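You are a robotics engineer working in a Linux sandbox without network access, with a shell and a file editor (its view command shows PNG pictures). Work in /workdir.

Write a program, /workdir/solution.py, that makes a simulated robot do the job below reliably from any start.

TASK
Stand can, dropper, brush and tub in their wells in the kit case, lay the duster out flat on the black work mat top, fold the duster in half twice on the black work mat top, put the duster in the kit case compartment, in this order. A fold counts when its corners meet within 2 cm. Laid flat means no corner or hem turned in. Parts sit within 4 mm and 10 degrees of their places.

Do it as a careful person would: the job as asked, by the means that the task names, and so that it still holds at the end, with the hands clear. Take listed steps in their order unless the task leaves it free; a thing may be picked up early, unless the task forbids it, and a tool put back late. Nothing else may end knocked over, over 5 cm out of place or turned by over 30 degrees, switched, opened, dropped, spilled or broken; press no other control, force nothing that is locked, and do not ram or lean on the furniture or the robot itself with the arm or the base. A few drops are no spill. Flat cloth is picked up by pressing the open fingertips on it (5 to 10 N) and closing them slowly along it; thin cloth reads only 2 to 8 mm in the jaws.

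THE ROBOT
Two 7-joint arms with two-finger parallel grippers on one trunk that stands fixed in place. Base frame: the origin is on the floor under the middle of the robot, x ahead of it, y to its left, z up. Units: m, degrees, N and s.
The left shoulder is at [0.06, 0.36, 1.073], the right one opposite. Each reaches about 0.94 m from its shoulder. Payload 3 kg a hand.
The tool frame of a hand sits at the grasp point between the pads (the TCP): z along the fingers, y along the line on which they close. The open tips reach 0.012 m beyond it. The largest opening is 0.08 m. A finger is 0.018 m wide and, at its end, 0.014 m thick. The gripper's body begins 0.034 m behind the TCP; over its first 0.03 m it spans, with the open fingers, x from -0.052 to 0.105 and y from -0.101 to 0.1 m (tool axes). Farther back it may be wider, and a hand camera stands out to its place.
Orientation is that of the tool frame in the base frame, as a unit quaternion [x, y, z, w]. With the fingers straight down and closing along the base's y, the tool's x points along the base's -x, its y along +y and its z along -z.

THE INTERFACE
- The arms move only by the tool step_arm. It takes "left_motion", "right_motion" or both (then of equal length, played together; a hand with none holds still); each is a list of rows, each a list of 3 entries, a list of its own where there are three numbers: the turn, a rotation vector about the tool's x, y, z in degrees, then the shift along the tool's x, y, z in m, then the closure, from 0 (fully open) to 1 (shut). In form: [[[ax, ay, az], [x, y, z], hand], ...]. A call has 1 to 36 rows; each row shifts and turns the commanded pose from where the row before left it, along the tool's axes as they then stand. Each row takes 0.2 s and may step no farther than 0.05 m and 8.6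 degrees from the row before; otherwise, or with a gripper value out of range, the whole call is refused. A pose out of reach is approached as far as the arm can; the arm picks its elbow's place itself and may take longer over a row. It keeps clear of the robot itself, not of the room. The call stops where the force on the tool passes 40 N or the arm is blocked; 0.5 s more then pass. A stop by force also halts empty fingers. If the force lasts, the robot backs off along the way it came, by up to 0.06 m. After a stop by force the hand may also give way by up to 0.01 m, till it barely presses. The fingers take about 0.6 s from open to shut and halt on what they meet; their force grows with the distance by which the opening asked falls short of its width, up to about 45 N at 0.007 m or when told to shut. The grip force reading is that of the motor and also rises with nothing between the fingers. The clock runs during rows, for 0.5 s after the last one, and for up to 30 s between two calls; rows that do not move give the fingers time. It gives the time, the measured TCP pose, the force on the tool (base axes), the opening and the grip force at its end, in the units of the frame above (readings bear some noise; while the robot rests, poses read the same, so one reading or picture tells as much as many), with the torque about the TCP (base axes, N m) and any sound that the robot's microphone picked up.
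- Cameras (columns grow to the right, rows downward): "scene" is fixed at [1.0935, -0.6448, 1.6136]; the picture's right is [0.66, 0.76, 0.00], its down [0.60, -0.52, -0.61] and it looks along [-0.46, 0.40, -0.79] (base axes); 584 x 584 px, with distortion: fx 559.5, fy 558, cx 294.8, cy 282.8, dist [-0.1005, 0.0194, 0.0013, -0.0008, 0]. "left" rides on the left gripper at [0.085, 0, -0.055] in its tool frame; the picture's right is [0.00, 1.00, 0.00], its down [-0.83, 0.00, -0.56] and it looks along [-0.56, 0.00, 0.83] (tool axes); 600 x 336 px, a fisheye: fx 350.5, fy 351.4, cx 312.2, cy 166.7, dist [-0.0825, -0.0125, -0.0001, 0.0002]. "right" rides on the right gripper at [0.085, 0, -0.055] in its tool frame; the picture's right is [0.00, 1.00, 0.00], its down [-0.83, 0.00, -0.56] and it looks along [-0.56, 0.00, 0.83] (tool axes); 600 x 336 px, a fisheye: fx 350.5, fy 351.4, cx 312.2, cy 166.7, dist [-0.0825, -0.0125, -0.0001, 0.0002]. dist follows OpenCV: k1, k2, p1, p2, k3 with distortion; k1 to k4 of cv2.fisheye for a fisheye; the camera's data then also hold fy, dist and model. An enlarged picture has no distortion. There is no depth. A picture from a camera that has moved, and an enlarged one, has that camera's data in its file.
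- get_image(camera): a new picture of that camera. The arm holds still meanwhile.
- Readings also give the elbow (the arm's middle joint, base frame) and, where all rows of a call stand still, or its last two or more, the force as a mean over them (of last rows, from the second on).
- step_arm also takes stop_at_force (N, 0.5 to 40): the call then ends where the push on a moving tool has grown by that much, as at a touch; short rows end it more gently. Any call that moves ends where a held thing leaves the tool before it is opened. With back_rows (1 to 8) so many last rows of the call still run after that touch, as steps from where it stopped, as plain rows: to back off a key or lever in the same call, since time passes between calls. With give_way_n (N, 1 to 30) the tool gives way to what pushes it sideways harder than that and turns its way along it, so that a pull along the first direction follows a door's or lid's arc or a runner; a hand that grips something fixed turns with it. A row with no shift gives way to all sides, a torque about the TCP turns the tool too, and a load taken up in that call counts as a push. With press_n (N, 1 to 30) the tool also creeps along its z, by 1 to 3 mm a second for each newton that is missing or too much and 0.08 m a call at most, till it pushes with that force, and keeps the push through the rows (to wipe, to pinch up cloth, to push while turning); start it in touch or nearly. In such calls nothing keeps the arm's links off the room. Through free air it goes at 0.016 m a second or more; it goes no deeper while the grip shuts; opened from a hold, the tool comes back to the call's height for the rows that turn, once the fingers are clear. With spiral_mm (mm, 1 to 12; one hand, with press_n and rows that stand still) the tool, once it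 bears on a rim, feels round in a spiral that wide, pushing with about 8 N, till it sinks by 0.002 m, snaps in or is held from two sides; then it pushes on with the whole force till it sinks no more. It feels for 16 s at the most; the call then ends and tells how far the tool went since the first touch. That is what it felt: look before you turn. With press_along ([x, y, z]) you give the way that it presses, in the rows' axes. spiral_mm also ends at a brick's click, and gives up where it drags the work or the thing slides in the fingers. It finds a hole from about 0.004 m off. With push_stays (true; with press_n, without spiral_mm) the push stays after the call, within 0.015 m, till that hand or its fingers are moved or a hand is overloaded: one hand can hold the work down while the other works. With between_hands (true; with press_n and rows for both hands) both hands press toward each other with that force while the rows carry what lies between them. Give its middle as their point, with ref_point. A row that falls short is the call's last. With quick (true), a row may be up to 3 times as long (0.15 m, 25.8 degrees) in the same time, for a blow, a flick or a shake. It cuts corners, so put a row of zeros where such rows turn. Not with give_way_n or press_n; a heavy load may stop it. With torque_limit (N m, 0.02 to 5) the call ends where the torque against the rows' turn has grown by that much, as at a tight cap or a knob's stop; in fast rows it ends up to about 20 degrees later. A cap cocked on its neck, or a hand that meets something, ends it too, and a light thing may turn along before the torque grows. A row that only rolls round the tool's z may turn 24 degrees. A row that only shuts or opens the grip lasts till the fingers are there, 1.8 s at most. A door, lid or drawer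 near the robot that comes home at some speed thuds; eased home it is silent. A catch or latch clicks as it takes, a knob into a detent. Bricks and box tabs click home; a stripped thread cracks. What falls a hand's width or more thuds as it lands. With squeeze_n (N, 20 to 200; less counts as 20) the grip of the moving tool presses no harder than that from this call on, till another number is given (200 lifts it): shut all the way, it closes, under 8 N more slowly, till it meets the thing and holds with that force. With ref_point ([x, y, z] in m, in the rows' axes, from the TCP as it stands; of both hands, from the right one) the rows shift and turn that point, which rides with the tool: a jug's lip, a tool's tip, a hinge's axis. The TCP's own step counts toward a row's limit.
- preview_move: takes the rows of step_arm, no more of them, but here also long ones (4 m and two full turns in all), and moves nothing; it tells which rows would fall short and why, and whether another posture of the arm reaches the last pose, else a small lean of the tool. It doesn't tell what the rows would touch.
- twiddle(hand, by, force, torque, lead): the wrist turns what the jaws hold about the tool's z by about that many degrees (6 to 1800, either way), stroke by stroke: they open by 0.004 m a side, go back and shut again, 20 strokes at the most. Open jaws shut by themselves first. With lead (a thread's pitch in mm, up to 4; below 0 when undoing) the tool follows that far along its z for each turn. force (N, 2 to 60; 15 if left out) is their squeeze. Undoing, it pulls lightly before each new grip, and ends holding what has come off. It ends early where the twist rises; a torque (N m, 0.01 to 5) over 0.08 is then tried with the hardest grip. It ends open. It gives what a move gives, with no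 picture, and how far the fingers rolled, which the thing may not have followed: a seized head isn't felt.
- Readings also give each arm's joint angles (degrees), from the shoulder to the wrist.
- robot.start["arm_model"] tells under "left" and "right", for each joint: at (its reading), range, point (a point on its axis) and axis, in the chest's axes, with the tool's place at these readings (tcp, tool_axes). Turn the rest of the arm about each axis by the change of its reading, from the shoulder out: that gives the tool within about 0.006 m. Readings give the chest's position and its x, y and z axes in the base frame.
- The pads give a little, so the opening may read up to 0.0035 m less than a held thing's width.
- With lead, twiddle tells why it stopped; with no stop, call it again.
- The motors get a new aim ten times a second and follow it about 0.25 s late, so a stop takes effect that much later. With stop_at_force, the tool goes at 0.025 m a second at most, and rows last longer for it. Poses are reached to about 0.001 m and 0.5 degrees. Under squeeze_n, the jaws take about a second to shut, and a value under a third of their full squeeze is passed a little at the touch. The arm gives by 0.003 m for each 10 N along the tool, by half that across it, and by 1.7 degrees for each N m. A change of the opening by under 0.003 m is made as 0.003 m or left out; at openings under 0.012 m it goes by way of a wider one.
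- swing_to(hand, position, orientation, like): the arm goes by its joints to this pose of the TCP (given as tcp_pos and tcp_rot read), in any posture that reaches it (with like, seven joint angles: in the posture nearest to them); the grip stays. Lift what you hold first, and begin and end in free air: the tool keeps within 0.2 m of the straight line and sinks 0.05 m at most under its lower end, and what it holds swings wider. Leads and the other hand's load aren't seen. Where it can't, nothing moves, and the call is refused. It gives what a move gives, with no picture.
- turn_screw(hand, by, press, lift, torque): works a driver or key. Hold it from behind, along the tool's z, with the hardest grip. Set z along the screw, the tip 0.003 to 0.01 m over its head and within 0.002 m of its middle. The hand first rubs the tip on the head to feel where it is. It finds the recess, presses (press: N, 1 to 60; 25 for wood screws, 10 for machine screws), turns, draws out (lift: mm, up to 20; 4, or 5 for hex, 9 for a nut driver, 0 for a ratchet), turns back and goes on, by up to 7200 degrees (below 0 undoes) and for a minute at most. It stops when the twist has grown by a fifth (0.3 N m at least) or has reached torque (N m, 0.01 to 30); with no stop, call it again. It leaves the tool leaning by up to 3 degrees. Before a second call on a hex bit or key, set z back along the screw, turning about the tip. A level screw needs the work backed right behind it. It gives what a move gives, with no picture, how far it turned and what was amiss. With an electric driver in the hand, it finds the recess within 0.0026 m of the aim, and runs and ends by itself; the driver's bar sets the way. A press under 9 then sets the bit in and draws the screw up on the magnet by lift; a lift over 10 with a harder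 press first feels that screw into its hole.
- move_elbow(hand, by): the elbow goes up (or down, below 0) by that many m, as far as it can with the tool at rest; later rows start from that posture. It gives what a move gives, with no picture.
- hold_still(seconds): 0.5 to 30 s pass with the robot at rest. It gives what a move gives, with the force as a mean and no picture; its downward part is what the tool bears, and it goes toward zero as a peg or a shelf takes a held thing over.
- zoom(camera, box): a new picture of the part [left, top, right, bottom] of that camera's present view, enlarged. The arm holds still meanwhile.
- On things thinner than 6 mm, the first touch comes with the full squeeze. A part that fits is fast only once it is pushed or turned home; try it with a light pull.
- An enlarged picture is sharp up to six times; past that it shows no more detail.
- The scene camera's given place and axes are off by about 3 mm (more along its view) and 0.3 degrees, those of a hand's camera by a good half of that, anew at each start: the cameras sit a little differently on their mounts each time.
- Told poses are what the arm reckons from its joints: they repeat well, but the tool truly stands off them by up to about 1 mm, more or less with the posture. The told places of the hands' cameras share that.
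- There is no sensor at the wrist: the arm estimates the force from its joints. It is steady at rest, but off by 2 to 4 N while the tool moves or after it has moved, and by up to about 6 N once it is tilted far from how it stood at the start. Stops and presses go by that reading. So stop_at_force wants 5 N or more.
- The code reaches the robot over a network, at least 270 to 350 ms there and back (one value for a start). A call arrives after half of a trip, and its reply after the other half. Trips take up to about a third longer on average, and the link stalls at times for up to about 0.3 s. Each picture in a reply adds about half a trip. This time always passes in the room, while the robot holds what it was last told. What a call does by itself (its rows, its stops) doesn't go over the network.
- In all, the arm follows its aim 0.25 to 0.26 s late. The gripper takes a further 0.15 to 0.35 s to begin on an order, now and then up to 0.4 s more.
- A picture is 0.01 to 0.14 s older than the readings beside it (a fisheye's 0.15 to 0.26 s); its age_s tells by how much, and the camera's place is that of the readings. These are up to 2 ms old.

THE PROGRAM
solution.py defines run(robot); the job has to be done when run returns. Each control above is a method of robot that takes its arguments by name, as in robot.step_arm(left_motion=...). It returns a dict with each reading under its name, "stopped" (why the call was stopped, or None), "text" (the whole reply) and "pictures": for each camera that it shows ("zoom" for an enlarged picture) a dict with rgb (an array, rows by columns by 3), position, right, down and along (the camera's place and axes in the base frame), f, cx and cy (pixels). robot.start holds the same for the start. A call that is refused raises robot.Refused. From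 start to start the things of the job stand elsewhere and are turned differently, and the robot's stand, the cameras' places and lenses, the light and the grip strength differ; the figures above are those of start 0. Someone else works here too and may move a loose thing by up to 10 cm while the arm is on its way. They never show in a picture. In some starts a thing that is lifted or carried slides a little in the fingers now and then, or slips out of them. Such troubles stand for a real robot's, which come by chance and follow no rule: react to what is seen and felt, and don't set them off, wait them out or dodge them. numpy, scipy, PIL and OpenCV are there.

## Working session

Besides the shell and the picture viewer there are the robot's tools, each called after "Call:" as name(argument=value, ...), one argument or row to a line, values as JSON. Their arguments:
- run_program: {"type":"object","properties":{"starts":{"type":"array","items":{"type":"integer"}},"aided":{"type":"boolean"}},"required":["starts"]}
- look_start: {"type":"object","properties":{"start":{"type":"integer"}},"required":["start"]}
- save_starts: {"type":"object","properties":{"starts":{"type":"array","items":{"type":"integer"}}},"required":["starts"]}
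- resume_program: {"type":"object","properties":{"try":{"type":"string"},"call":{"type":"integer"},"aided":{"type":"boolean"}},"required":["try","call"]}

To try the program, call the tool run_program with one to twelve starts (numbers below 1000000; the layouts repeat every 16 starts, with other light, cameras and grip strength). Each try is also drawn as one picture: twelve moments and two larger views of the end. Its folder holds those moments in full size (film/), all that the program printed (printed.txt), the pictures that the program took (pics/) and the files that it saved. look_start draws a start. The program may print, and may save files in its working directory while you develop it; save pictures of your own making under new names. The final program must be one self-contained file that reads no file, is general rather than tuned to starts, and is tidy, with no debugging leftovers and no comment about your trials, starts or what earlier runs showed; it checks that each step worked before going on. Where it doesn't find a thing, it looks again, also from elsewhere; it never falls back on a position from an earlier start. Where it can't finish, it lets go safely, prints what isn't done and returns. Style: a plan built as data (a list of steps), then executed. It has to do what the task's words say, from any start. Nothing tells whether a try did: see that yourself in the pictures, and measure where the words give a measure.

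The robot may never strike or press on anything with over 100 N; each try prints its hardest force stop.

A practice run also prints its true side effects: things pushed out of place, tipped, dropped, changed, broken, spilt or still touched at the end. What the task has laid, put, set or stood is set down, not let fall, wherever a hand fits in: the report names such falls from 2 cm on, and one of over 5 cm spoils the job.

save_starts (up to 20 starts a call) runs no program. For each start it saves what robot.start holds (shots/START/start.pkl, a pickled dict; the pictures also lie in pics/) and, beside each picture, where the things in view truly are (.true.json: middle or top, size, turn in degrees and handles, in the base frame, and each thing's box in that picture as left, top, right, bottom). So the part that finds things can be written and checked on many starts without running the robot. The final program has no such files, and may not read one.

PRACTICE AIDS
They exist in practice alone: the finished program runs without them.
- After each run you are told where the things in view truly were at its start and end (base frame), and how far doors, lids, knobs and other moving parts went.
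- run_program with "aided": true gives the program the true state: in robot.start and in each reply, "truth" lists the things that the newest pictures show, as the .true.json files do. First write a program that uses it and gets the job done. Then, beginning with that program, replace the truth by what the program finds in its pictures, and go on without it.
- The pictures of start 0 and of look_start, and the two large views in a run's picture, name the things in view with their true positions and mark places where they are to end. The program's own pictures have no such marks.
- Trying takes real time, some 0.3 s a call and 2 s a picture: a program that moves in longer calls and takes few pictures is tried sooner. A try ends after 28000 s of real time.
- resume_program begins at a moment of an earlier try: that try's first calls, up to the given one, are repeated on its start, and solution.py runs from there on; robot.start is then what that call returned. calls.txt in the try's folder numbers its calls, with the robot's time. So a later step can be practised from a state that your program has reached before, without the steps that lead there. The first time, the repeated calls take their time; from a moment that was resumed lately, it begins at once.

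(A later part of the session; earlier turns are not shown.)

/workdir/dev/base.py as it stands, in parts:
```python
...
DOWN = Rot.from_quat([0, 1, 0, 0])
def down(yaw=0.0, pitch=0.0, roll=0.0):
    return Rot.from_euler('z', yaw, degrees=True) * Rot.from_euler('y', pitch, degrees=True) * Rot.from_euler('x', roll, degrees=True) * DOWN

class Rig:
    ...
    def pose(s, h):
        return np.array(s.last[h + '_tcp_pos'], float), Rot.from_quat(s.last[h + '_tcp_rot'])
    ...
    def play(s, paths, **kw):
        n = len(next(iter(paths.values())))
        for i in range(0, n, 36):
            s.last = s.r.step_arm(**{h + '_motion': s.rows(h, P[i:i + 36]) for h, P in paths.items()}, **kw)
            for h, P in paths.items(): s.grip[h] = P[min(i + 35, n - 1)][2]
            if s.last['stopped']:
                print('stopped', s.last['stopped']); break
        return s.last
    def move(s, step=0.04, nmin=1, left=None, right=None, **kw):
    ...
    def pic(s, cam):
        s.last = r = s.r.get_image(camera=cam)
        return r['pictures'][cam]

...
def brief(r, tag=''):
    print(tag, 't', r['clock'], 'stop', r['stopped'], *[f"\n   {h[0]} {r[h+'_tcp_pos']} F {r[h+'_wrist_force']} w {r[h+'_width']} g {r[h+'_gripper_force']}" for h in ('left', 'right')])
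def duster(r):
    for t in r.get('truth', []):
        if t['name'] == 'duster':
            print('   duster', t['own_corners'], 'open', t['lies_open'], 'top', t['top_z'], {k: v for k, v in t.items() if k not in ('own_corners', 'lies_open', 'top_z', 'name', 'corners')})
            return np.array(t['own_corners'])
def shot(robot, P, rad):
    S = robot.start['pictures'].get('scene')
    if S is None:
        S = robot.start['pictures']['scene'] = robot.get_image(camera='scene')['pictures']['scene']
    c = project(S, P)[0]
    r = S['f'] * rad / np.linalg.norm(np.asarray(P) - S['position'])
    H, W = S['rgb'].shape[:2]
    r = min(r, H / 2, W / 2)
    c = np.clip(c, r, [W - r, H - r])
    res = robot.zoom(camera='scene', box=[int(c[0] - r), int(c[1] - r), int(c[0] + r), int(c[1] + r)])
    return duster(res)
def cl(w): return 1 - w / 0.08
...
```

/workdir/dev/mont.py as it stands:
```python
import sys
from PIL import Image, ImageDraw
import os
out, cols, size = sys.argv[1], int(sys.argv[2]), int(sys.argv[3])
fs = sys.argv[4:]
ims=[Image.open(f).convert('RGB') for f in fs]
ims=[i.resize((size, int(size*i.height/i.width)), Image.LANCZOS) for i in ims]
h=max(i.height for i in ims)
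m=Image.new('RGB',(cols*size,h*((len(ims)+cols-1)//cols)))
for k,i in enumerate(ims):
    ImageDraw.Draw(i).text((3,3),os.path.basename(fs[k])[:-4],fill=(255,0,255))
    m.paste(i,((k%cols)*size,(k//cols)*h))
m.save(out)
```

View /tmp/b.png

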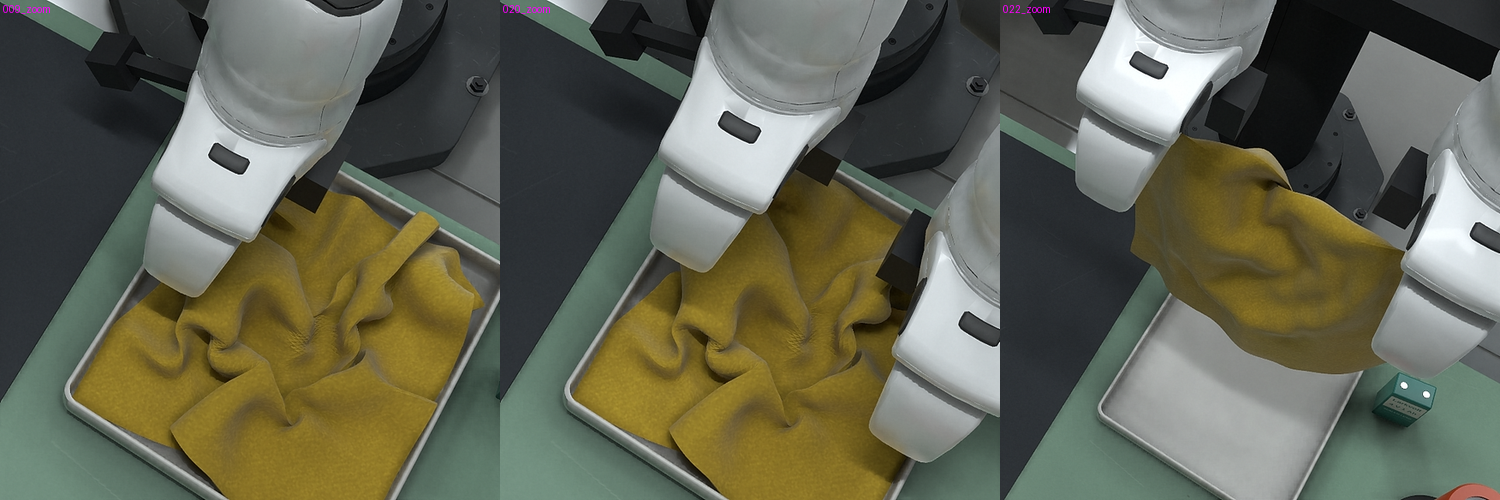

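```bash
cd /workdir; cat > dev/show.sh <<'EOF'
#!/bin/bash
# show.sh RUN cols size [from] [count] [regex]
d=$(ls -d /workdir/runs/$1* | head -1)
python3 /workdir/dev/mont.py /tmp/a.png $2 $3 $(ls $d/pics/*.png | grep -v /000_ | grep -E "${6:-.}" | tail -n +${4:-1} | head -${5:-100})
EOF
dev/show.sh 004 3 500 1 10 '(left|right).png'
```

```text
(no output)
```

View /tmp/a.png

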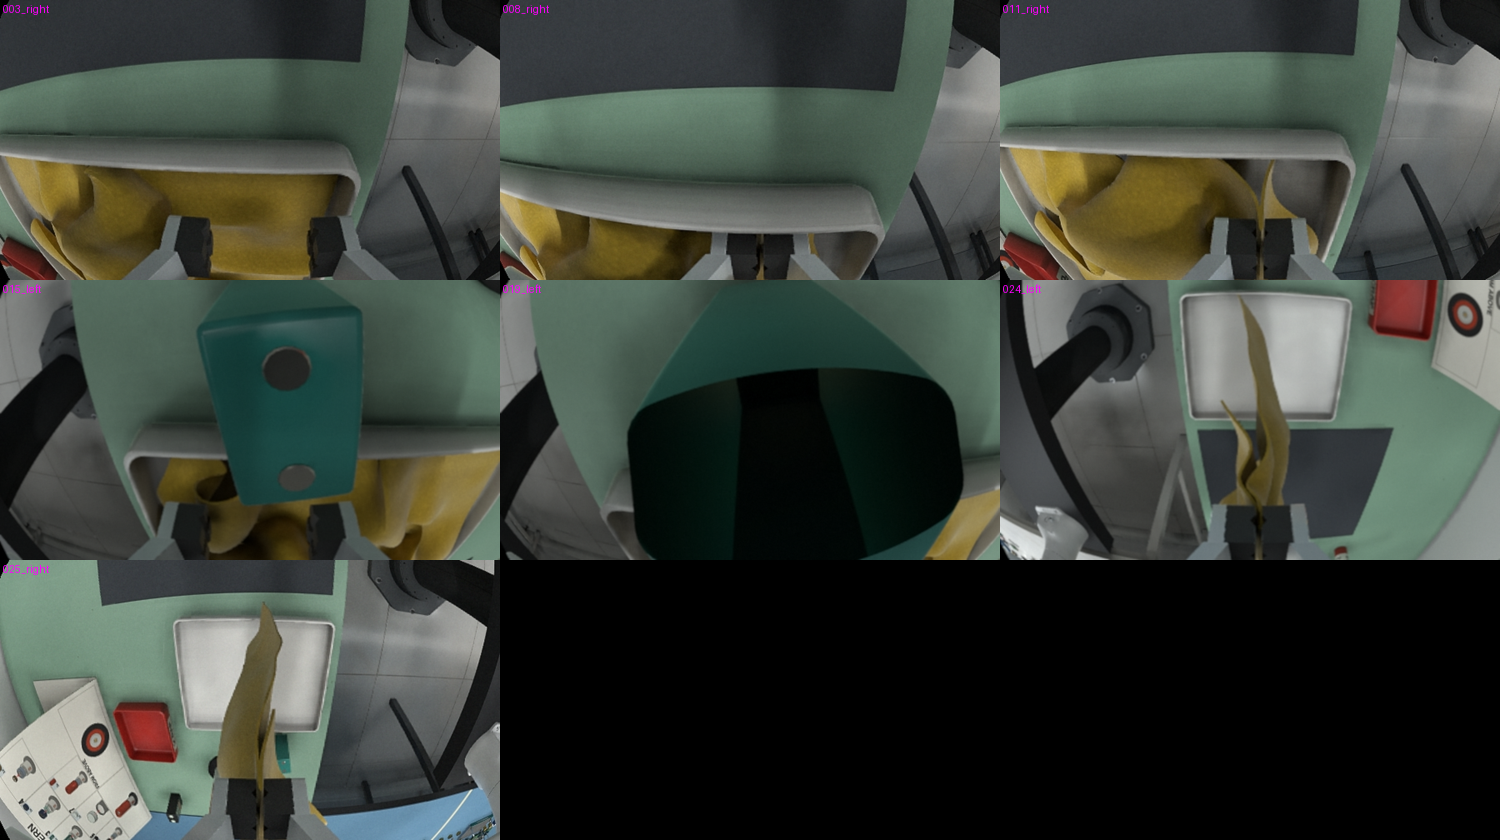

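```bash
cd /workdir; cat >> dev/base.py <<'EOF'
def both(g, keys, dt=0.015, **kw):
    """keys: list of (lpos, lrot, rpos, rrot[, grip])"""
    cur = {h: g.pose(h) for h in ('left', 'right')}
    paths = {'left': [], 'right': []}
    gr = dict(g.grip)
    for k in keys:
        goal = {'left': (np.array(k[0], float), k[1]), 'right': (np.array(k[2], float), k[3])}
        n = 1
        for h in cur:
            n = max(n, int(np.ceil(np.linalg.norm(goal[h][0] - cur[h][0]) / dt)), int(np.ceil(np.degrees((cur[h][1].inv() * goal[h][1]).magnitude()) / 7)))
        for h in cur:
            p, R = cur[h]; q, Q = goal[h]; rv = (R.inv() * Q).as_rotvec()
            paths[h] += [(p + (q - p) * t, R * Rot.from_rotvec(rv * t), k[4] if len(k) > 4 else gr[h]) for t in np.arange(1, n + 1) / n]
        cur = goal
    return g.play(paths, **kw)
EOF
sed -i 's/^def shot(robot, P, rad):/_S = {}\ndef shot(robot, P, rad):/; s/S = robot.start\[.pictures.\].get(.scene.)/S = robot.start["pictures"].get("scene") or _S.get(0)/; s/S = robot.start\[.pictures.\]\[.scene.\] = robot.get_image/S = _S[0] = robot.get_image/' dev/base.py
cat dev/base.py > solution.py; cat >> solution.py <<'EOF'
def run(robot):
    print(robot.start.keys(), robot.start['pictures'].keys())
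    g = Rig(robot)
    L = lambda p: down(0,-p)*DOWN.inv()*down(-90)
    R = lambda p: down(0,-p)*DOWN.inv()*down(90)
    for d in (0.21,0.22,0.23):
        brief(both(g, [([0.66,-0.005,1.05],L(0),[0.66,-0.005-d,1.05],R(0))]), d)
        brief(robot.hold_still(seconds=1))
        shot(robot, [0.66,-0.12,0.93], 0.2)
    both(g, [([0.84,-0.005,1.02],L(35),[0.84,-0.235,1.02],R(35))])
    brief(robot.hold_still(seconds=1))
    shot(robot, [0.8,-0.12,0.88], 0.25)
    for x,z,p in [(0.84,0.97,35),(0.76,0.89,20),(0.68,0.83,5),(0.62,0.80,0),(0.63,0.762,0)]:
        brief(both(g, [([x,-0.005,z],L(p),[x,-0.235,z],R(p))]))
        shot(robot, [0.73,-0.12,0.78], 0.22)
    g.pic('left'); g.pic('right')
    g.move(left=(None,None,cl(0.04)), right=(None,None,cl(0.04)), nmin=4)
    g.pic('left'); g.pic('right')
    brief(both(g, [([0.63,-0.005,0.85],L(0),[0.63,-0.235,0.85],R(0)),([0.55,0.1,1.0],L(0),[0.55,-0.335,1.0],R(0))], dt=0.04))
    shot(robot, [0.73,-0.12,0.75], 0.22)
EOF
```

```text
(no output)
```

Call:
resume_program(
  try="004_start13",
  call=17,
  aided=true,
)

```text
start 13: the program ran to its end; ended at 72 s after 30 calls; force stops 0; side effects: none; picture: runs/005_start13/film.png
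truly, at the start (base frame, m): spray can middle [0.882, -0.387, 0.794], turned -176.0 degrees; oil dropper middle [0.614, -0.378, 0.777], turned 47.0 degrees; dusting brush middle [0.673, -0.355, 0.785], turned -101.0 degrees; swab tub middle [0.764, -0.35, 0.779], turned -75.0 degrees; duster middle [0.667, 0.151, 0.756], its own corners [[0.585, 0.244, 0.746], [0.561, 0.062, 0.745], [0.771, 0.059, 0.745], [0.777, 0.24, 0.745]], 54% lying open; black work mat top top [0.73, -0.145, 0.742], turned -90.0 degrees; kit case compartment top [0.675, -0.517, 0.744], turned -90.0 degrees; rag dish middle [0.67, 0.151, 0.751], turned -91.0 degrees; new battery middle [0.62, 0.288, 0.771], turned -82.0 degrees; thick lens middle [0.718, 0.36, 0.85], turned -90.0 degrees; reflector cup middle [0.718, 0.36, 0.833], turned -90.0 degrees; lantern head middle [0.718, 0.36, 0.825], turned -90.0 degrees; kit case middle [0.71, -0.517, 0.757], turned -90.0 degrees; lantern body middle [0.718, 0.36, 0.769], turned -90.0 degrees; scrap tray middle [0.862, 0.26, 0.755], turned -90.0 degrees
truly, at the end (base frame, m): spray can middle [0.882, -0.387, 0.794], turned -176.0 degrees; oil dropper middle [0.614, -0.378, 0.777], turned 47.0 degrees; dusting brush middle [0.673, -0.355, 0.785], turned -101.0 degrees; swab tub middle [0.764, -0.35, 0.779], turned -75.0 degrees; duster middle [0.69, -0.116, 0.747], its own corners [[0.635, 0.006, 0.743], [0.616, -0.247, 0.743], [0.825, -0.232, 0.746], [0.788, 0.033, 0.743]], 81% lying open; black work mat top top [0.73, -0.145, 0.742], turned -90.0 degrees; kit case compartment top [0.675, -0.517, 0.744], turned -90.0 degrees; rag dish middle [0.67, 0.151, 0.751], turned -91.0 degrees; new battery middle [0.62, 0.288, 0.771], turned -82.0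 degrees; thick lens middle [0.718, 0.36, 0.85], turned -90.0 degrees; reflector cup middle [0.718, 0.36, 0.833], turned -90.0 degrees; lantern head middle [0.718, 0.36, 0.825], turned -90.0 degrees; kit case middle [0.71, -0.517, 0.757], turned -90.0 degrees; lantern body middle [0.718, 0.36, 0.769], turned -90.0 degrees; scrap tray middle [0.862, 0.26, 0.755], turned -90.0 degrees
0.8] w 0.0025 g 23.0
 t 46.2 stop None 
   l [0.6599, -0.0046, 1.0492] F [0.9, -0.7, -0.3] w 0.0025 g 22.9 
   r [0.6599, -0.2353, 1.0497] F [0.3, 0.5, 0.5] w 0.0025 g 22.8
   duster [[0.646, 0.008, 0.985], [0.656, -0.253, 1.01], [0.66, -0.232, 0.819], [0.662, 0.03, 0.855]] open 0.13 top 1.049 {'centre': [0.662, -0.117, 0.952]}
 t 52.0 stop None 
   l [0.8398, -0.006, 1.0193] F [-0.6, -1.4, -0.4] w 0.0025 g 22.9 
   r [0.8404, -0.2365, 1.0208] F [-1.3, -0.9, 0.6] w 0.0025 g 23.3
   duster [[0.843, 0.006, 0.956], [0.856, -0.254, 0.984], [0.856, -0.235, 0.798], [0.852, 0.027, 0.834]] open 0.15 top 1.02 {'centre': [0.855, -0.119, 0.928]}
 t 54.1 stop None 
   l [0.839, -0.005, 0.971] F [0.2, -2.2, -0.5] w 0.0025 g 22.5 
   r [0.8403, -0.2347, 0.9702] F [-1.8, 0.1, 0.9] w 0.0025 g 22.7
   duster [[0.842, 0.008, 0.907], [0.856, -0.253, 0.934], [0.858, -0.232, 0.747], [0.85, 0.03, 0.786]] open 0.15 top 0.97 {'centre': [0.855, -0.117, 0.878]}
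 t 57.0 stop None 
   l [0.7611, -0.0047, 0.8902] F [0.9, -1.0, 0.1] w 0.0025 g 22.9 
   r [0.7596, -0.2348, 0.8899] F [1.8, -1.4, 0.7] w 0.0025 g 23.0
   duster [[0.757, 0.008, 0.825], [0.771, -0.252, 0.851], [0.856, -0.234, 0.747], [0.823, 0.031, 0.743]] open 0.37 top 0.889 {'centre': [0.78, -0.117, 0.805]}
 t 59.7 stop None 
   l [0.6795, -0.0045, 0.831] F [-0.7, -0.7, 0.4] w 0.0025 g 23.2 
   r [0.6801, -0.2352, 0.8296] F [0.7, 0.9, 1.8] w 0.0025 g 23.2
   duster [[0.669, 0.008, 0.766], [0.686, -0.253, 0.79], [0.856, -0.234, 0.746], [0.823, 0.031, 0.743]] open 0.69 top 0.829 {'centre': [0.734, -0.117, 0.768]}
 t 62.0 stop None 
   l [0.62, -0.004, 0.7991] F [-0.7, -1.0, -0.3] w 0.0025 g 22.9 
   r [0.621, -0.2352, 0.8005] F [-0.1, -1.0, 1.1] w 0.0025 g 22.9
   duster [[0.631, 0.008, 0.744], [0.624, -0.253, 0.761], [0.826, -0.232, 0.746], [0.786, 0.033, 0.743]] open 0.78 top 0.8 {'centre': [0.691, -0.116, 0.755]}
 t 64.0 stop None 
   l [0.63, -0.0055, 0.7627] F [-0.4, -0.2, 2.5] w 0.0025 g 22.8 
   r [0.6299, -0.2345, 0.7621] F [-2.2, 1.7, 2.1] w 0.0025 g 23.0
   duster [[0.634, 0.004, 0.743], [0.63, -0.244, 0.743], [0.825, -0.232, 0.745], [0.788, 0.033, 0.743]] open 0.77 top 0.772 {'centre': [0.693, -0.115, 0.747]}
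 t 71.6 stop None 
   l [0.5496, 0.1004, 0.9997] F [0.4, -0.9, -0.4] w 0.0403 g 0.1 
   r [0.5486, -0.3353, 0.9997] F [0.5, -0.7, -2.0] w 0.0403 g 0.0
   duster [[0.635, 0.006, 0.743], [0.616, -0.247, 0.743], [0.825, -0.232, 0.746], [0.788, 0.033, 0.743]] open 0.81 top 0.768 {'centre': [0.69, -0.116, 0.747]}
```

```bash
cd /workdir; head -30 runs/005*/printed.txt | cut -c1-200; dev/show.sh 005 4 380 1 100 'zoom.png'; ls runs/005*/pics/*zoom.png | wc -l
```

```text
dict_keys(['stopped', 'text', 'clock', 'left_tcp_pos', 'left_tcp_rot', 'left_wrist_force', 'left_wrist_torque', 'left_width', 'left_gripper_force', 'left_joint angles', 'left_elbow', 'right_tcp_pos', 
0.21 t 37.3 stop None 
   l [0.661, -0.005, 1.0503] F [0.2, -0.5, 0.5] w 0.0025 g 22.9 
   r [0.6605, -0.2145, 1.0503] F [-0.1, 2.6, -0.4] w 0.0025 g 22.7
 t 39.1 stop None 
   l [0.661, -0.0049, 1.0503] F [-0.1, -0.8, 0.8] w 0.0025 g 23.2 
   r [0.6606, -0.2145, 1.05] F [0.2, 2.1, -0.2] w 0.0025 g 22.8
   duster [[0.647, 0.013, 0.99], [0.654, -0.232, 1.011], [0.654, -0.222, 0.819], [0.662, 0.038, 0.859]] open 0.15 top 1.05 {'centre': [0.663, -0.107, 0.95]}
0.22 t 41.1 stop None 
   l [0.6603, -0.0055, 1.0506] F [0.4, -1.4, 0.3] w 0.0025 g 23.3 
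   r [0.6597, -0.2245, 1.05] F [-1.8, 0.7, 0.1] w 0.0025 g 23.3
 t 42.9 stop None 
   l [0.6603, -0.0055, 1.0505] F [0.4, -1.3, 0.2] w 0.0025 g 22.8 
   r [0.6598, -0.2245, 1.05] F [-1.7, 0.6, -0.2] w 0.0025 g 23.2
   duster [[0.647, 0.008, 0.987], [0.652, -0.241, 1.011], [0.657, -0.227, 0.819], [0.666, 0.033, 0.858]] open 0.12 top 1.049 {'centre': [0.664, -0.113, 0.952]}
0.23 t 44.4 stop None 
   l [0.6598, -0.0045, 1.0493] F [0.9, -0.7, -0.3] w 0.0025 g 22.9 
   r [0.6598, -0.2353, 1.0496] F [0.0, 0.9, 0.8] w 0.0025 g 23.0
 t 46.2 stop None 
   l [0.6599, -0.0046, 1.0492] F [0.9, -0.7, -0.3] w 0.0025 g 22.9 
   r [0.6599, -0.2353, 1.0497] F [0.3, 0.5, 0.5] w 0.0025 g 22.8
   duster [[0.646, 0.008, 0.985], [0.656, -0.253, 1.01], [0.66, -0.232, 0.819], [0.662, 0.03, 0.855]] open 0.13 top 1.049 {'centre': [0.662, -0.117, 0.952]}
 t 52.0 stop None 
   l [0.8398, -0.006, 1.0193] F [-0.6, -1.4, -0.4] w 0.0025 g 22.9 
   r [0.8404, -0.2365, 1.0208] F [-1.3, -0.9, 0.6] w 0.0025 g 23.3
   duster [[0.843, 0.006, 0.956], [0.856, -0.254, 0.984], [0.856, -0.235, 0.798], [0.852, 0.027, 0.834]] open 0.15 top 1.02 {'centre': [0.855, -0.119, 0.928]}
 t 54.1 stop None 
   l [0.839, -0.005, 0.971] F [0.2, -2.2, -0.5] w 0.0025 g 22.5 
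   r [0.8403, -0.2347, 0.9702] F [-1.8, 0.1, 0.9] w 0.0025 g 22.7
   duster [[0.842, 0.008, 0.907], [0.856, -0.253, 0.934], [0.858, -0.232, 0.747], [0.85, 0.03, 0.786]] open 0.15 top 0.97 {'centre': [0.855, -0.117, 0.878]}
10
```

View /tmp/a.png

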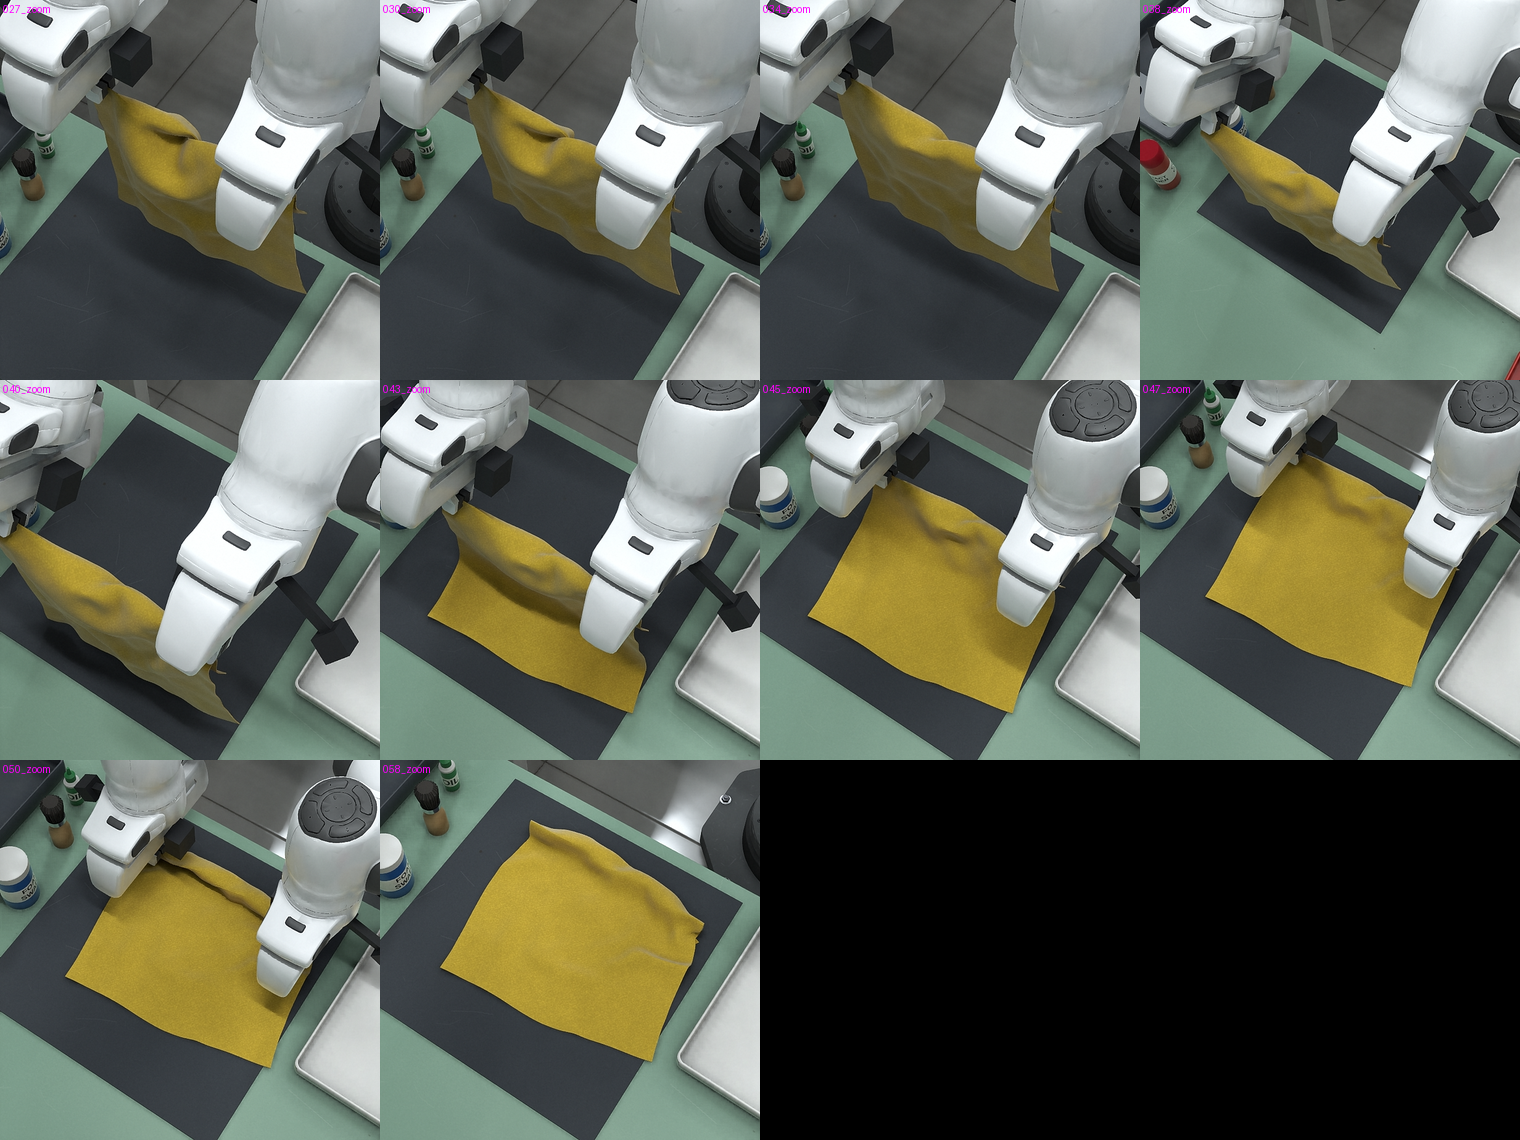

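```bash
cd /workdir; cat >> dev/base.py <<'EOF'
def tilt(base, pitch=0.0, roll=0.0):
    """pitch>0: fingers point forward (+x); roll>0: fingers point to +y"""
    return Rot.from_euler('y', -pitch, degrees=True) * Rot.from_euler('x', roll, degrees=True) * down(base)
def look(g, h):
    r = g.r.get_image(camera=h)
    return duster(r)
def pinch2(g, hs, w, force=7, n=8, end=1.0):
    paths = {}
    for h in hs:
        p, R = g.pose(h)
        cs = [cl(w[h])] * 4 + list(np.linspace(cl(w[h]), end, n)) + [end] * 2
        paths[h] = [(p, R, c) for c in cs]
    brief(g.play(paths, press_n=force), 'pinch')
EOF
cat dev/base.py > solution.py; cat >> solution.py <<'EOF'
import time
def run(robot):
    t0 = time.time()
    g = Rig(robot)
    T = {t['name']: t for t in robot.start['truth']}
    M = np.array(T['black work mat top']['top'])
    A = T['spray can']['centre'][0] > 0.87
    C = duster(robot.start)
    w = {'right': 0.03, 'left': 0.026}
    pr = C[1] + [0.033, 0.016, 0.0]; pr[2] = 0.762
    pl = C[0] + [0.008, -0.018, 0.0]; pl[2] = 0.764
    RL = tilt(-90, 0, 12); RR = tilt(90, 0, 12)
    g.move(left=([pl[0], pl[1], 0.88], RL, cl(w['left'])), right=([pr[0], pr[1]-0.03, 0.88], RR, cl(w['right'])))
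    brief(g.move(left=(pl+[0,0,0.02],), right=(pr+[0,0,0.02],)))
    brief(g.move(left=(pl,), right=(pr,), step=0.01, stop_at_force=6))
    pinch2(g, ['left','right'], w)
    print('real', time.time()-t0)
    g.move(left=(pl+[0.01,0,0.06],), right=(pr+[0.01,0,0.06],), step=0.02)
    look(g,'left'); look(g,'right')
    L = lambda p: tilt(-90, p); R = lambda p: tilt(90, p)
    yl = M[1]+0.135; yr = yl-0.232; x0 = M[0]-0.168
    both(g, [([0.62,pl[1]-0.03,1.0],L(0),[0.62,pl[1]-0.23,1.0],R(0)), ([x0+0.29,yl,1.03],L(35),[x0+0.29,yr,1.03],R(35))], dt=0.035)
    shot(robot, [0.8,-0.12,0.88], 0.25)
    print('real', time.time()-t0)
    keys=[(0.29,0.985,35),(0.20,0.90,20),(0.12,0.84,0),(0.05,0.79,-15)]
    both(g, [([x0+x,yl,z],L(p),[x0+x,yr,z],R(p)) for x,z,p in keys], dt=0.025)
    shot(robot, [0.73,-0.12,0.78], 0.22); look(g,'left'); look(g,'right')
    both(g, [([x0+x,yl,z],L(p),[x0+x,yr,z],R(p)) for x,z,p in [(0.045,0.775,-15),(0.06,0.762,0)]], dt=0.01)
    look(g,'left'); look(g,'right')
    paths={}
    for h in ('left','right'):
        p,Q = g.pose(h)
        paths[h]=[(p,Q,1.0)]*3+[(p-[ww/2,0,0],Q,cl(ww)) for ww in np.linspace(0.012,0.05,8)]+[(p-[0.025+d,0,0],Q,cl(0.05)) for d in (0.004,0.008,0.012)]
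    brief(g.play(paths, press_n=5 if A else 3))
    look(g,'left'); look(g,'right')
    brief(both(g, [([x0+0.02,yl,0.80],L(0),[x0+0.02,yr,0.80],R(0)),([x0,yl+0.03,0.9],L(0),[x0,yr-0.03,0.9],R(0))], dt=0.04))
    look(g,'left'); look(g,'right')
    C = shot(robot, [0.73,-0.12,0.75], 0.22)
    print('real', time.time()-t0)
EOF
```

```text
(no output)
```

Call:
run_program(
  starts=[4,8],
  aided=true,
)

```text
start 4: the program ran to its end; ended at 36 s after 23 calls; force stops 0; side effects: none; picture: runs/006_start4/film.png
truly, at the start (base frame, m): spray can middle [0.896, -0.428, 0.794], turned 105.0 degrees; oil dropper middle [0.709, -0.367, 0.777], turned 77.0 degrees; dusting brush middle [0.78, -0.343, 0.785], turned 126.0 degrees; swab tub middle [0.847, -0.353, 0.779], turned 93.0 degrees; duster middle [0.672, 0.145, 0.756], its own corners [[0.592, 0.24, 0.746], [0.564, 0.058, 0.745], [0.774, 0.051, 0.745], [0.784, 0.231, 0.745]], 54% lying open; black work mat top top [0.73, -0.145, 0.742], turned -90.0 degrees; kit case compartment top [0.675, -0.517, 0.744], turned -90.0 degrees; kit case middle [0.71, -0.517, 0.757], turned -90.0 degrees; rag dish middle [0.674, 0.145, 0.751], turned -92.0 degrees; new battery middle [0.62, 0.288, 0.771], turned -82.0 degrees; thick lens middle [0.718, 0.36, 0.85], turned -90.0 degrees; reflector cup middle [0.718, 0.36, 0.833], turned -90.0 degrees; lantern head middle [0.718, 0.36, 0.825], turned -90.0 degrees; light puck middle [0.718, 0.36, 0.826], turned -90.0 degrees
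truly, at the end (base frame, m): spray can middle [0.896, -0.428, 0.794], turned 105.0 degrees; oil dropper middle [0.709, -0.367, 0.777], turned 77.0 degrees; dusting brush middle [0.78, -0.343, 0.785], turned 126.0 degrees; swab tub middle [0.847, -0.353, 0.779], turned 93.0 degrees; duster middle [0.679, -0.128, 0.745], its own corners [[0.571, -0.002, 0.749], [0.57, -0.263, 0.743], [0.811, -0.25, 0.75], [0.79, 0.016, 0.743]], 88% lying open; black work mat top top [0.73, -0.145, 0.742], turned -90.0 degrees; kit case compartment top [0.675, -0.517, 0.744], turned -90.0 degrees; rag dish middle [0.674, 0.145, 0.751], turned -92.0 degrees; new battery middle [0.62, 0.288, 0.771], turned -82.0 degrees; kit case middle [0.71, -0.517, 0.757], turned -90.0 degrees; thick lens middle [0.718, 0.36, 0.85], turned -90.0 degrees; reflector cup middle [0.718, 0.36, 0.833], turned -90.0 degrees; lantern head middle [0.718, 0.36, 0.825], turned -90.0 degrees; light puck middle [0.718, 0.36, 0.826], turned -90.0 degrees; lantern body middle [0.718, 0.36, 0.769], turned -90.0 degrees; scrap tray middle [0.862, 0.26, 0.755], turned -90.0 degrees
 7.0] w 0.0086 g 13.8 
   r [0.5975, 0.0755, 0.7593] F [0.8, -0.2, 6.0] w 0.0017 g 23.7
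real 43.2507643699646
   duster [[0.595, 0.239, 0.802], [0.587, 0.06, 0.79], [0.775, 0.051, 0.745], [0.784, 0.231, 0.745]] open 0.52 top 0.828 {'centre': [0.67, 0.142, 0.767]}
   duster [[0.595, 0.239, 0.802], [0.587, 0.06, 0.79], [0.775, 0.051, 0.745], [0.784, 0.231, 0.745]] open 0.52 top 0.828 {'centre': [0.67, 0.142, 0.767]}
   duster [[0.856, 0.003, 1.003], [0.849, -0.258, 0.999], [0.871, -0.252, 0.81], [0.862, 0.009, 0.825]] open 0.13 top 1.035 {'centre': [0.868, -0.129, 0.937]}
real 81.12805581092834
   duster [[0.59, -0.006, 0.759], [0.584, -0.259, 0.768], [0.819, -0.248, 0.75], [0.798, 0.017, 0.743]] open 0.85 top 0.795 {'centre': [0.688, -0.126, 0.753]}
   duster [[0.59, -0.006, 0.759], [0.585, -0.259, 0.768], [0.819, -0.248, 0.75], [0.798, 0.017, 0.743]] open 0.85 top 0.795 {'centre': [0.688, -0.126, 0.753]}
   duster [[0.59, -0.006, 0.759], [0.585, -0.259, 0.768], [0.819, -0.248, 0.75], [0.798, 0.017, 0.743]] open 0.85 top 0.795 {'centre': [0.688, -0.126, 0.753]}
   duster [[0.603, 0.0, 0.751], [0.6, -0.26, 0.743], [0.819, -0.248, 0.751], [0.798, 0.017, 0.743]] open 0.83 top 0.768 {'centre': [0.691, -0.127, 0.745]}
   duster [[0.603, 0.0, 0.751], [0.6, -0.26, 0.743], [0.819, -0.248, 0.751], [0.798, 0.017, 0.743]] open 0.83 top 0.768 {'centre': [0.691, -0.127, 0.745]}
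 t 31.9 stop None 
   l [0.5859, -0.0107, 0.7556] F [0.2, -0.5, 4.3] w 0.0499 g 0.4 
   r [0.5867, -0.2414, 0.7564] F [1.0, -0.7, 4.2] w 0.0499 g 0.5
   duster [[0.571, -0.002, 0.749], [0.574, -0.263, 0.743], [0.811, -0.251, 0.749], [0.791, 0.016, 0.743]] open 0.88 top 0.766 {'centre': [0.68, -0.128, 0.744]}
   duster [[0.571, -0.002, 0.749], [0.574, -0.263, 0.743], [0.811, -0.251, 0.749], [0.791, 0.016, 0.743]] open 0.88 top 0.766 {'centre': [0.68, -0.128, 0.744]}
 t 34.8 stop None 
   l [0.5608, 0.0216, 0.8979] F [-0.6, 0.1, 0.3] w 0.0497 g 0.1 
   r [0.5617, -0.2721, 0.8978] F [0.0, 1.7, 0.6] w 0.0499 g 0.0
   duster [[0.571, -0.002, 0.749], [0.57, -0.263, 0.743], [0.811, -0.25, 0.75], [0.79, 0.016, 0.743]] open 0.88 top 0.768 {'centre': [0.679, -0.128, 0.745]}
   duster [[0.571, -0.002, 0.749], [0.57, -0.263, 0.743], [0.811, -0.25, 0.75], [0.79, 0.016, 0.743]] open 0.88 top 0.768 {'centre': [0.679, -0.128, 0.745]}
   duster [[0.571, -0.002, 0.749], [0.57, -0.263, 0.743], [0.811, -0.25, 0.75], [0.79, 0.016, 0.743]] open 0.88 top 0.768 {'centre': [0.679, -0.128, 0.745]}
real 148.24384784698486

start 8: the program ran to its end; ended at 38 s after 23 calls; force stops 0; side effects: none; picture: runs/006_start8/film.png
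truly, at the start (base frame, m): spray can middle [0.843, -0.365, 0.794], turned -91.0 degrees; oil dropper middle [0.934, -0.328, 0.777], turned 92.0 degrees; dusting brush middle [0.694, -0.348, 0.785], turned 26.0 degrees; swab tub middle [0.785, -0.347, 0.779], turned -89.0 degrees; duster middle [0.676, 0.14, 0.756], its own corners [[0.595, 0.234, 0.746], [0.568, 0.053, 0.745], [0.778, 0.045, 0.745], [0.787, 0.226, 0.745]], 54% lying open; black work mat top top [0.73, -0.145, 0.742], turned -90.0 degrees; kit case compartment top [0.675, -0.517, 0.744], turned -90.0 degrees; rag dish middle [0.678, 0.139, 0.751], turned -92.0 degrees; new battery middle [0.62, 0.288, 0.771], turned -82.0 degrees; thick lens middle [0.718, 0.36, 0.85], turned -90.0 degrees; lantern head middle [0.718, 0.36, 0.825], turned -90.0 degrees; lantern body middle [0.718, 0.36, 0.769], turned -90.0 degrees
truly, at the end (base frame, m): spray can middle [0.843, -0.365, 0.794], turned -91.0 degrees; oil dropper middle [0.934, -0.328, 0.777], turned 92.0 degrees; dusting brush middle [0.694, -0.348, 0.785], turned 26.0 degrees; swab tub middle [0.785, -0.347, 0.779], turned -89.0 degrees; duster middle [0.682, -0.126, 0.744], its own corners [[0.567, 0.003, 0.749], [0.556, -0.259, 0.743], [0.818, -0.25, 0.745], [0.796, 0.017, 0.743]], 95% lying open; black work mat top top [0.73, -0.145, 0.742], turned -90.0 degrees; kit case compartment top [0.675, -0.517, 0.744], turned -90.0 degrees; rag dish middle [0.678, 0.139, 0.751], turned -92.0 degrees; new battery middle [0.62, 0.288, 0.771], turned -82.0 degrees; kit case middle [0.71, -0.517, 0.757], turned -90.0 degrees; thick lens middle [0.718, 0.36, 0.85], turned -90.0 degrees; lantern head middle [0.718, 0.36, 0.825], turned -90.0 degrees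; lantern body middle [0.718, 0.36, 0.769], turned -90.0 degrees; scrap tray middle [0.862, 0.26, 0.755], turned -90.0 degrees
.9 
   r [0.6025, 0.0707, 0.7592] F [1.4, -0.7, 7.9] w 0.0015 g 44.1
real 45.28839302062988
   duster [[0.601, 0.234, 0.803], [0.584, 0.057, 0.805], [0.779, 0.045, 0.745], [0.788, 0.226, 0.745]] open 0.53 top 0.829 {'centre': [0.674, 0.135, 0.767]}
   duster [[0.601, 0.234, 0.803], [0.584, 0.057, 0.805], [0.779, 0.045, 0.745], [0.788, 0.226, 0.745]] open 0.53 top 0.829 {'centre': [0.674, 0.135, 0.767]}
   duster [[0.852, 0.004, 1.005], [0.839, -0.255, 1.002], [0.853, -0.249, 0.809], [0.861, 0.014, 0.828]] open 0.12 top 1.039 {'centre': [0.861, -0.127, 0.937]}
real 88.38205170631409
   duster [[0.595, 0.002, 0.773], [0.584, -0.256, 0.77], [0.828, -0.242, 0.746], [0.792, 0.023, 0.743]] open 0.84 top 0.801 {'centre': [0.691, -0.124, 0.754]}
   duster [[0.595, 0.002, 0.773], [0.585, -0.256, 0.769], [0.828, -0.242, 0.746], [0.792, 0.023, 0.743]] open 0.84 top 0.801 {'centre': [0.691, -0.124, 0.754]}
   duster [[0.595, 0.002, 0.773], [0.585, -0.256, 0.768], [0.828, -0.242, 0.746], [0.792, 0.023, 0.743]] open 0.84 top 0.801 {'centre': [0.691, -0.124, 0.754]}
   duster [[0.607, 0.001, 0.75], [0.598, -0.26, 0.743], [0.828, -0.242, 0.746], [0.793, 0.023, 0.743]] open 0.82 top 0.776 {'centre': [0.694, -0.125, 0.746]}
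   duster [[0.607, 0.001, 0.75], [0.598, -0.26, 0.743], [0.828, -0.242, 0.746], [0.793, 0.023, 0.743]] open 0.82 top 0.776 {'centre': [0.694, -0.125, 0.746]}
 t 32.9 stop None 
   l [0.585, -0.0107, 0.7575] F [0.0, -0.1, -0.1] w 0.0498 g 0.0 
   r [0.5862, -0.2437, 0.756] F [1.5, -1.0, 1.2] w 0.0505 g 0.4
   duster [[0.567, 0.002, 0.751], [0.557, -0.259, 0.743], [0.819, -0.25, 0.745], [0.796, 0.018, 0.743]] open 0.94 top 0.767 {'centre': [0.683, -0.126, 0.745]}
   duster [[0.567, 0.002, 0.751], [0.557, -0.259, 0.743], [0.819, -0.25, 0.745], [0.796, 0.018, 0.743]] open 0.94 top 0.767 {'centre': [0.683, -0.126, 0.745]}
 t 36.4 stop None 
   l [0.5622, 0.0192, 0.8991] F [-0.5, -1.0, 2.7] w 0.0498 g 0.1 
   r [0.562, -0.2713, 0.899] F [0.0, -0.7, 1.3] w 0.0505 g 0.1
   duster [[0.567, 0.003, 0.749], [0.556, -0.259, 0.743], [0.818, -0.25, 0.745], [0.796, 0.017, 0.743]] open 0.95 top 0.767 {'centre': [0.682, -0.126, 0.744]}
   duster [[0.567, 0.003, 0.749], [0.556, -0.259, 0.743], [0.818, -0.25, 0.745], [0.796, 0.017, 0.743]] open 0.95 top 0.767 {'centre': [0.682, -0.126, 0.744]}
   duster [[0.567, 0.003, 0.749], [0.556, -0.259, 0.743], [0.818, -0.25, 0.745], [0.796, 0.017, 0.743]] open 0.95 top 0.767 {'centre': [0.682, -0.126, 0.744]}
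real 156.15154671669006
```

```bash
cd /workdir; grep -A2 pinch runs/006_start*/printed.txt | cut -c1-150; python3 dev/mont.py /tmp/b.png 3 480 runs/006_start4/pics/*zoom.png runs/006_start8/pics/*zoom.png; python3 dev/mont.py /tmp/a.png 4 380 $(ls runs/006_start4/pics/*.png | grep -v -E "000_|zoom") $(ls runs/006_start8/pics/*.png | grep -v -E "000_|zoom")
```

```text
runs/006_start4/printed.txt:pinch t 12.3 stop None 
runs/006_start4/printed.txt-   l [0.6008, 0.223, 0.759] F [0.0, 0.3, 7.0] w 0.0086 g 13.8 
runs/006_start4/printed.txt-   r [0.5975, 0.0755, 0.7593] F [0.8, -0.2, 6.0] w 0.0017 g 23.7
--
runs/006_start8/printed.txt:pinch t 12.2 stop None 
runs/006_start8/printed.txt-   l [0.6033, 0.2175, 0.7596] F [-0.7, 0.0, 7.5] w 0.003 g 43.9 
runs/006_start8/printed.txt-   r [0.6025, 0.0707, 0.7592] F [1.4, -0.7, 7.9] w 0.0015 g 44.1
```

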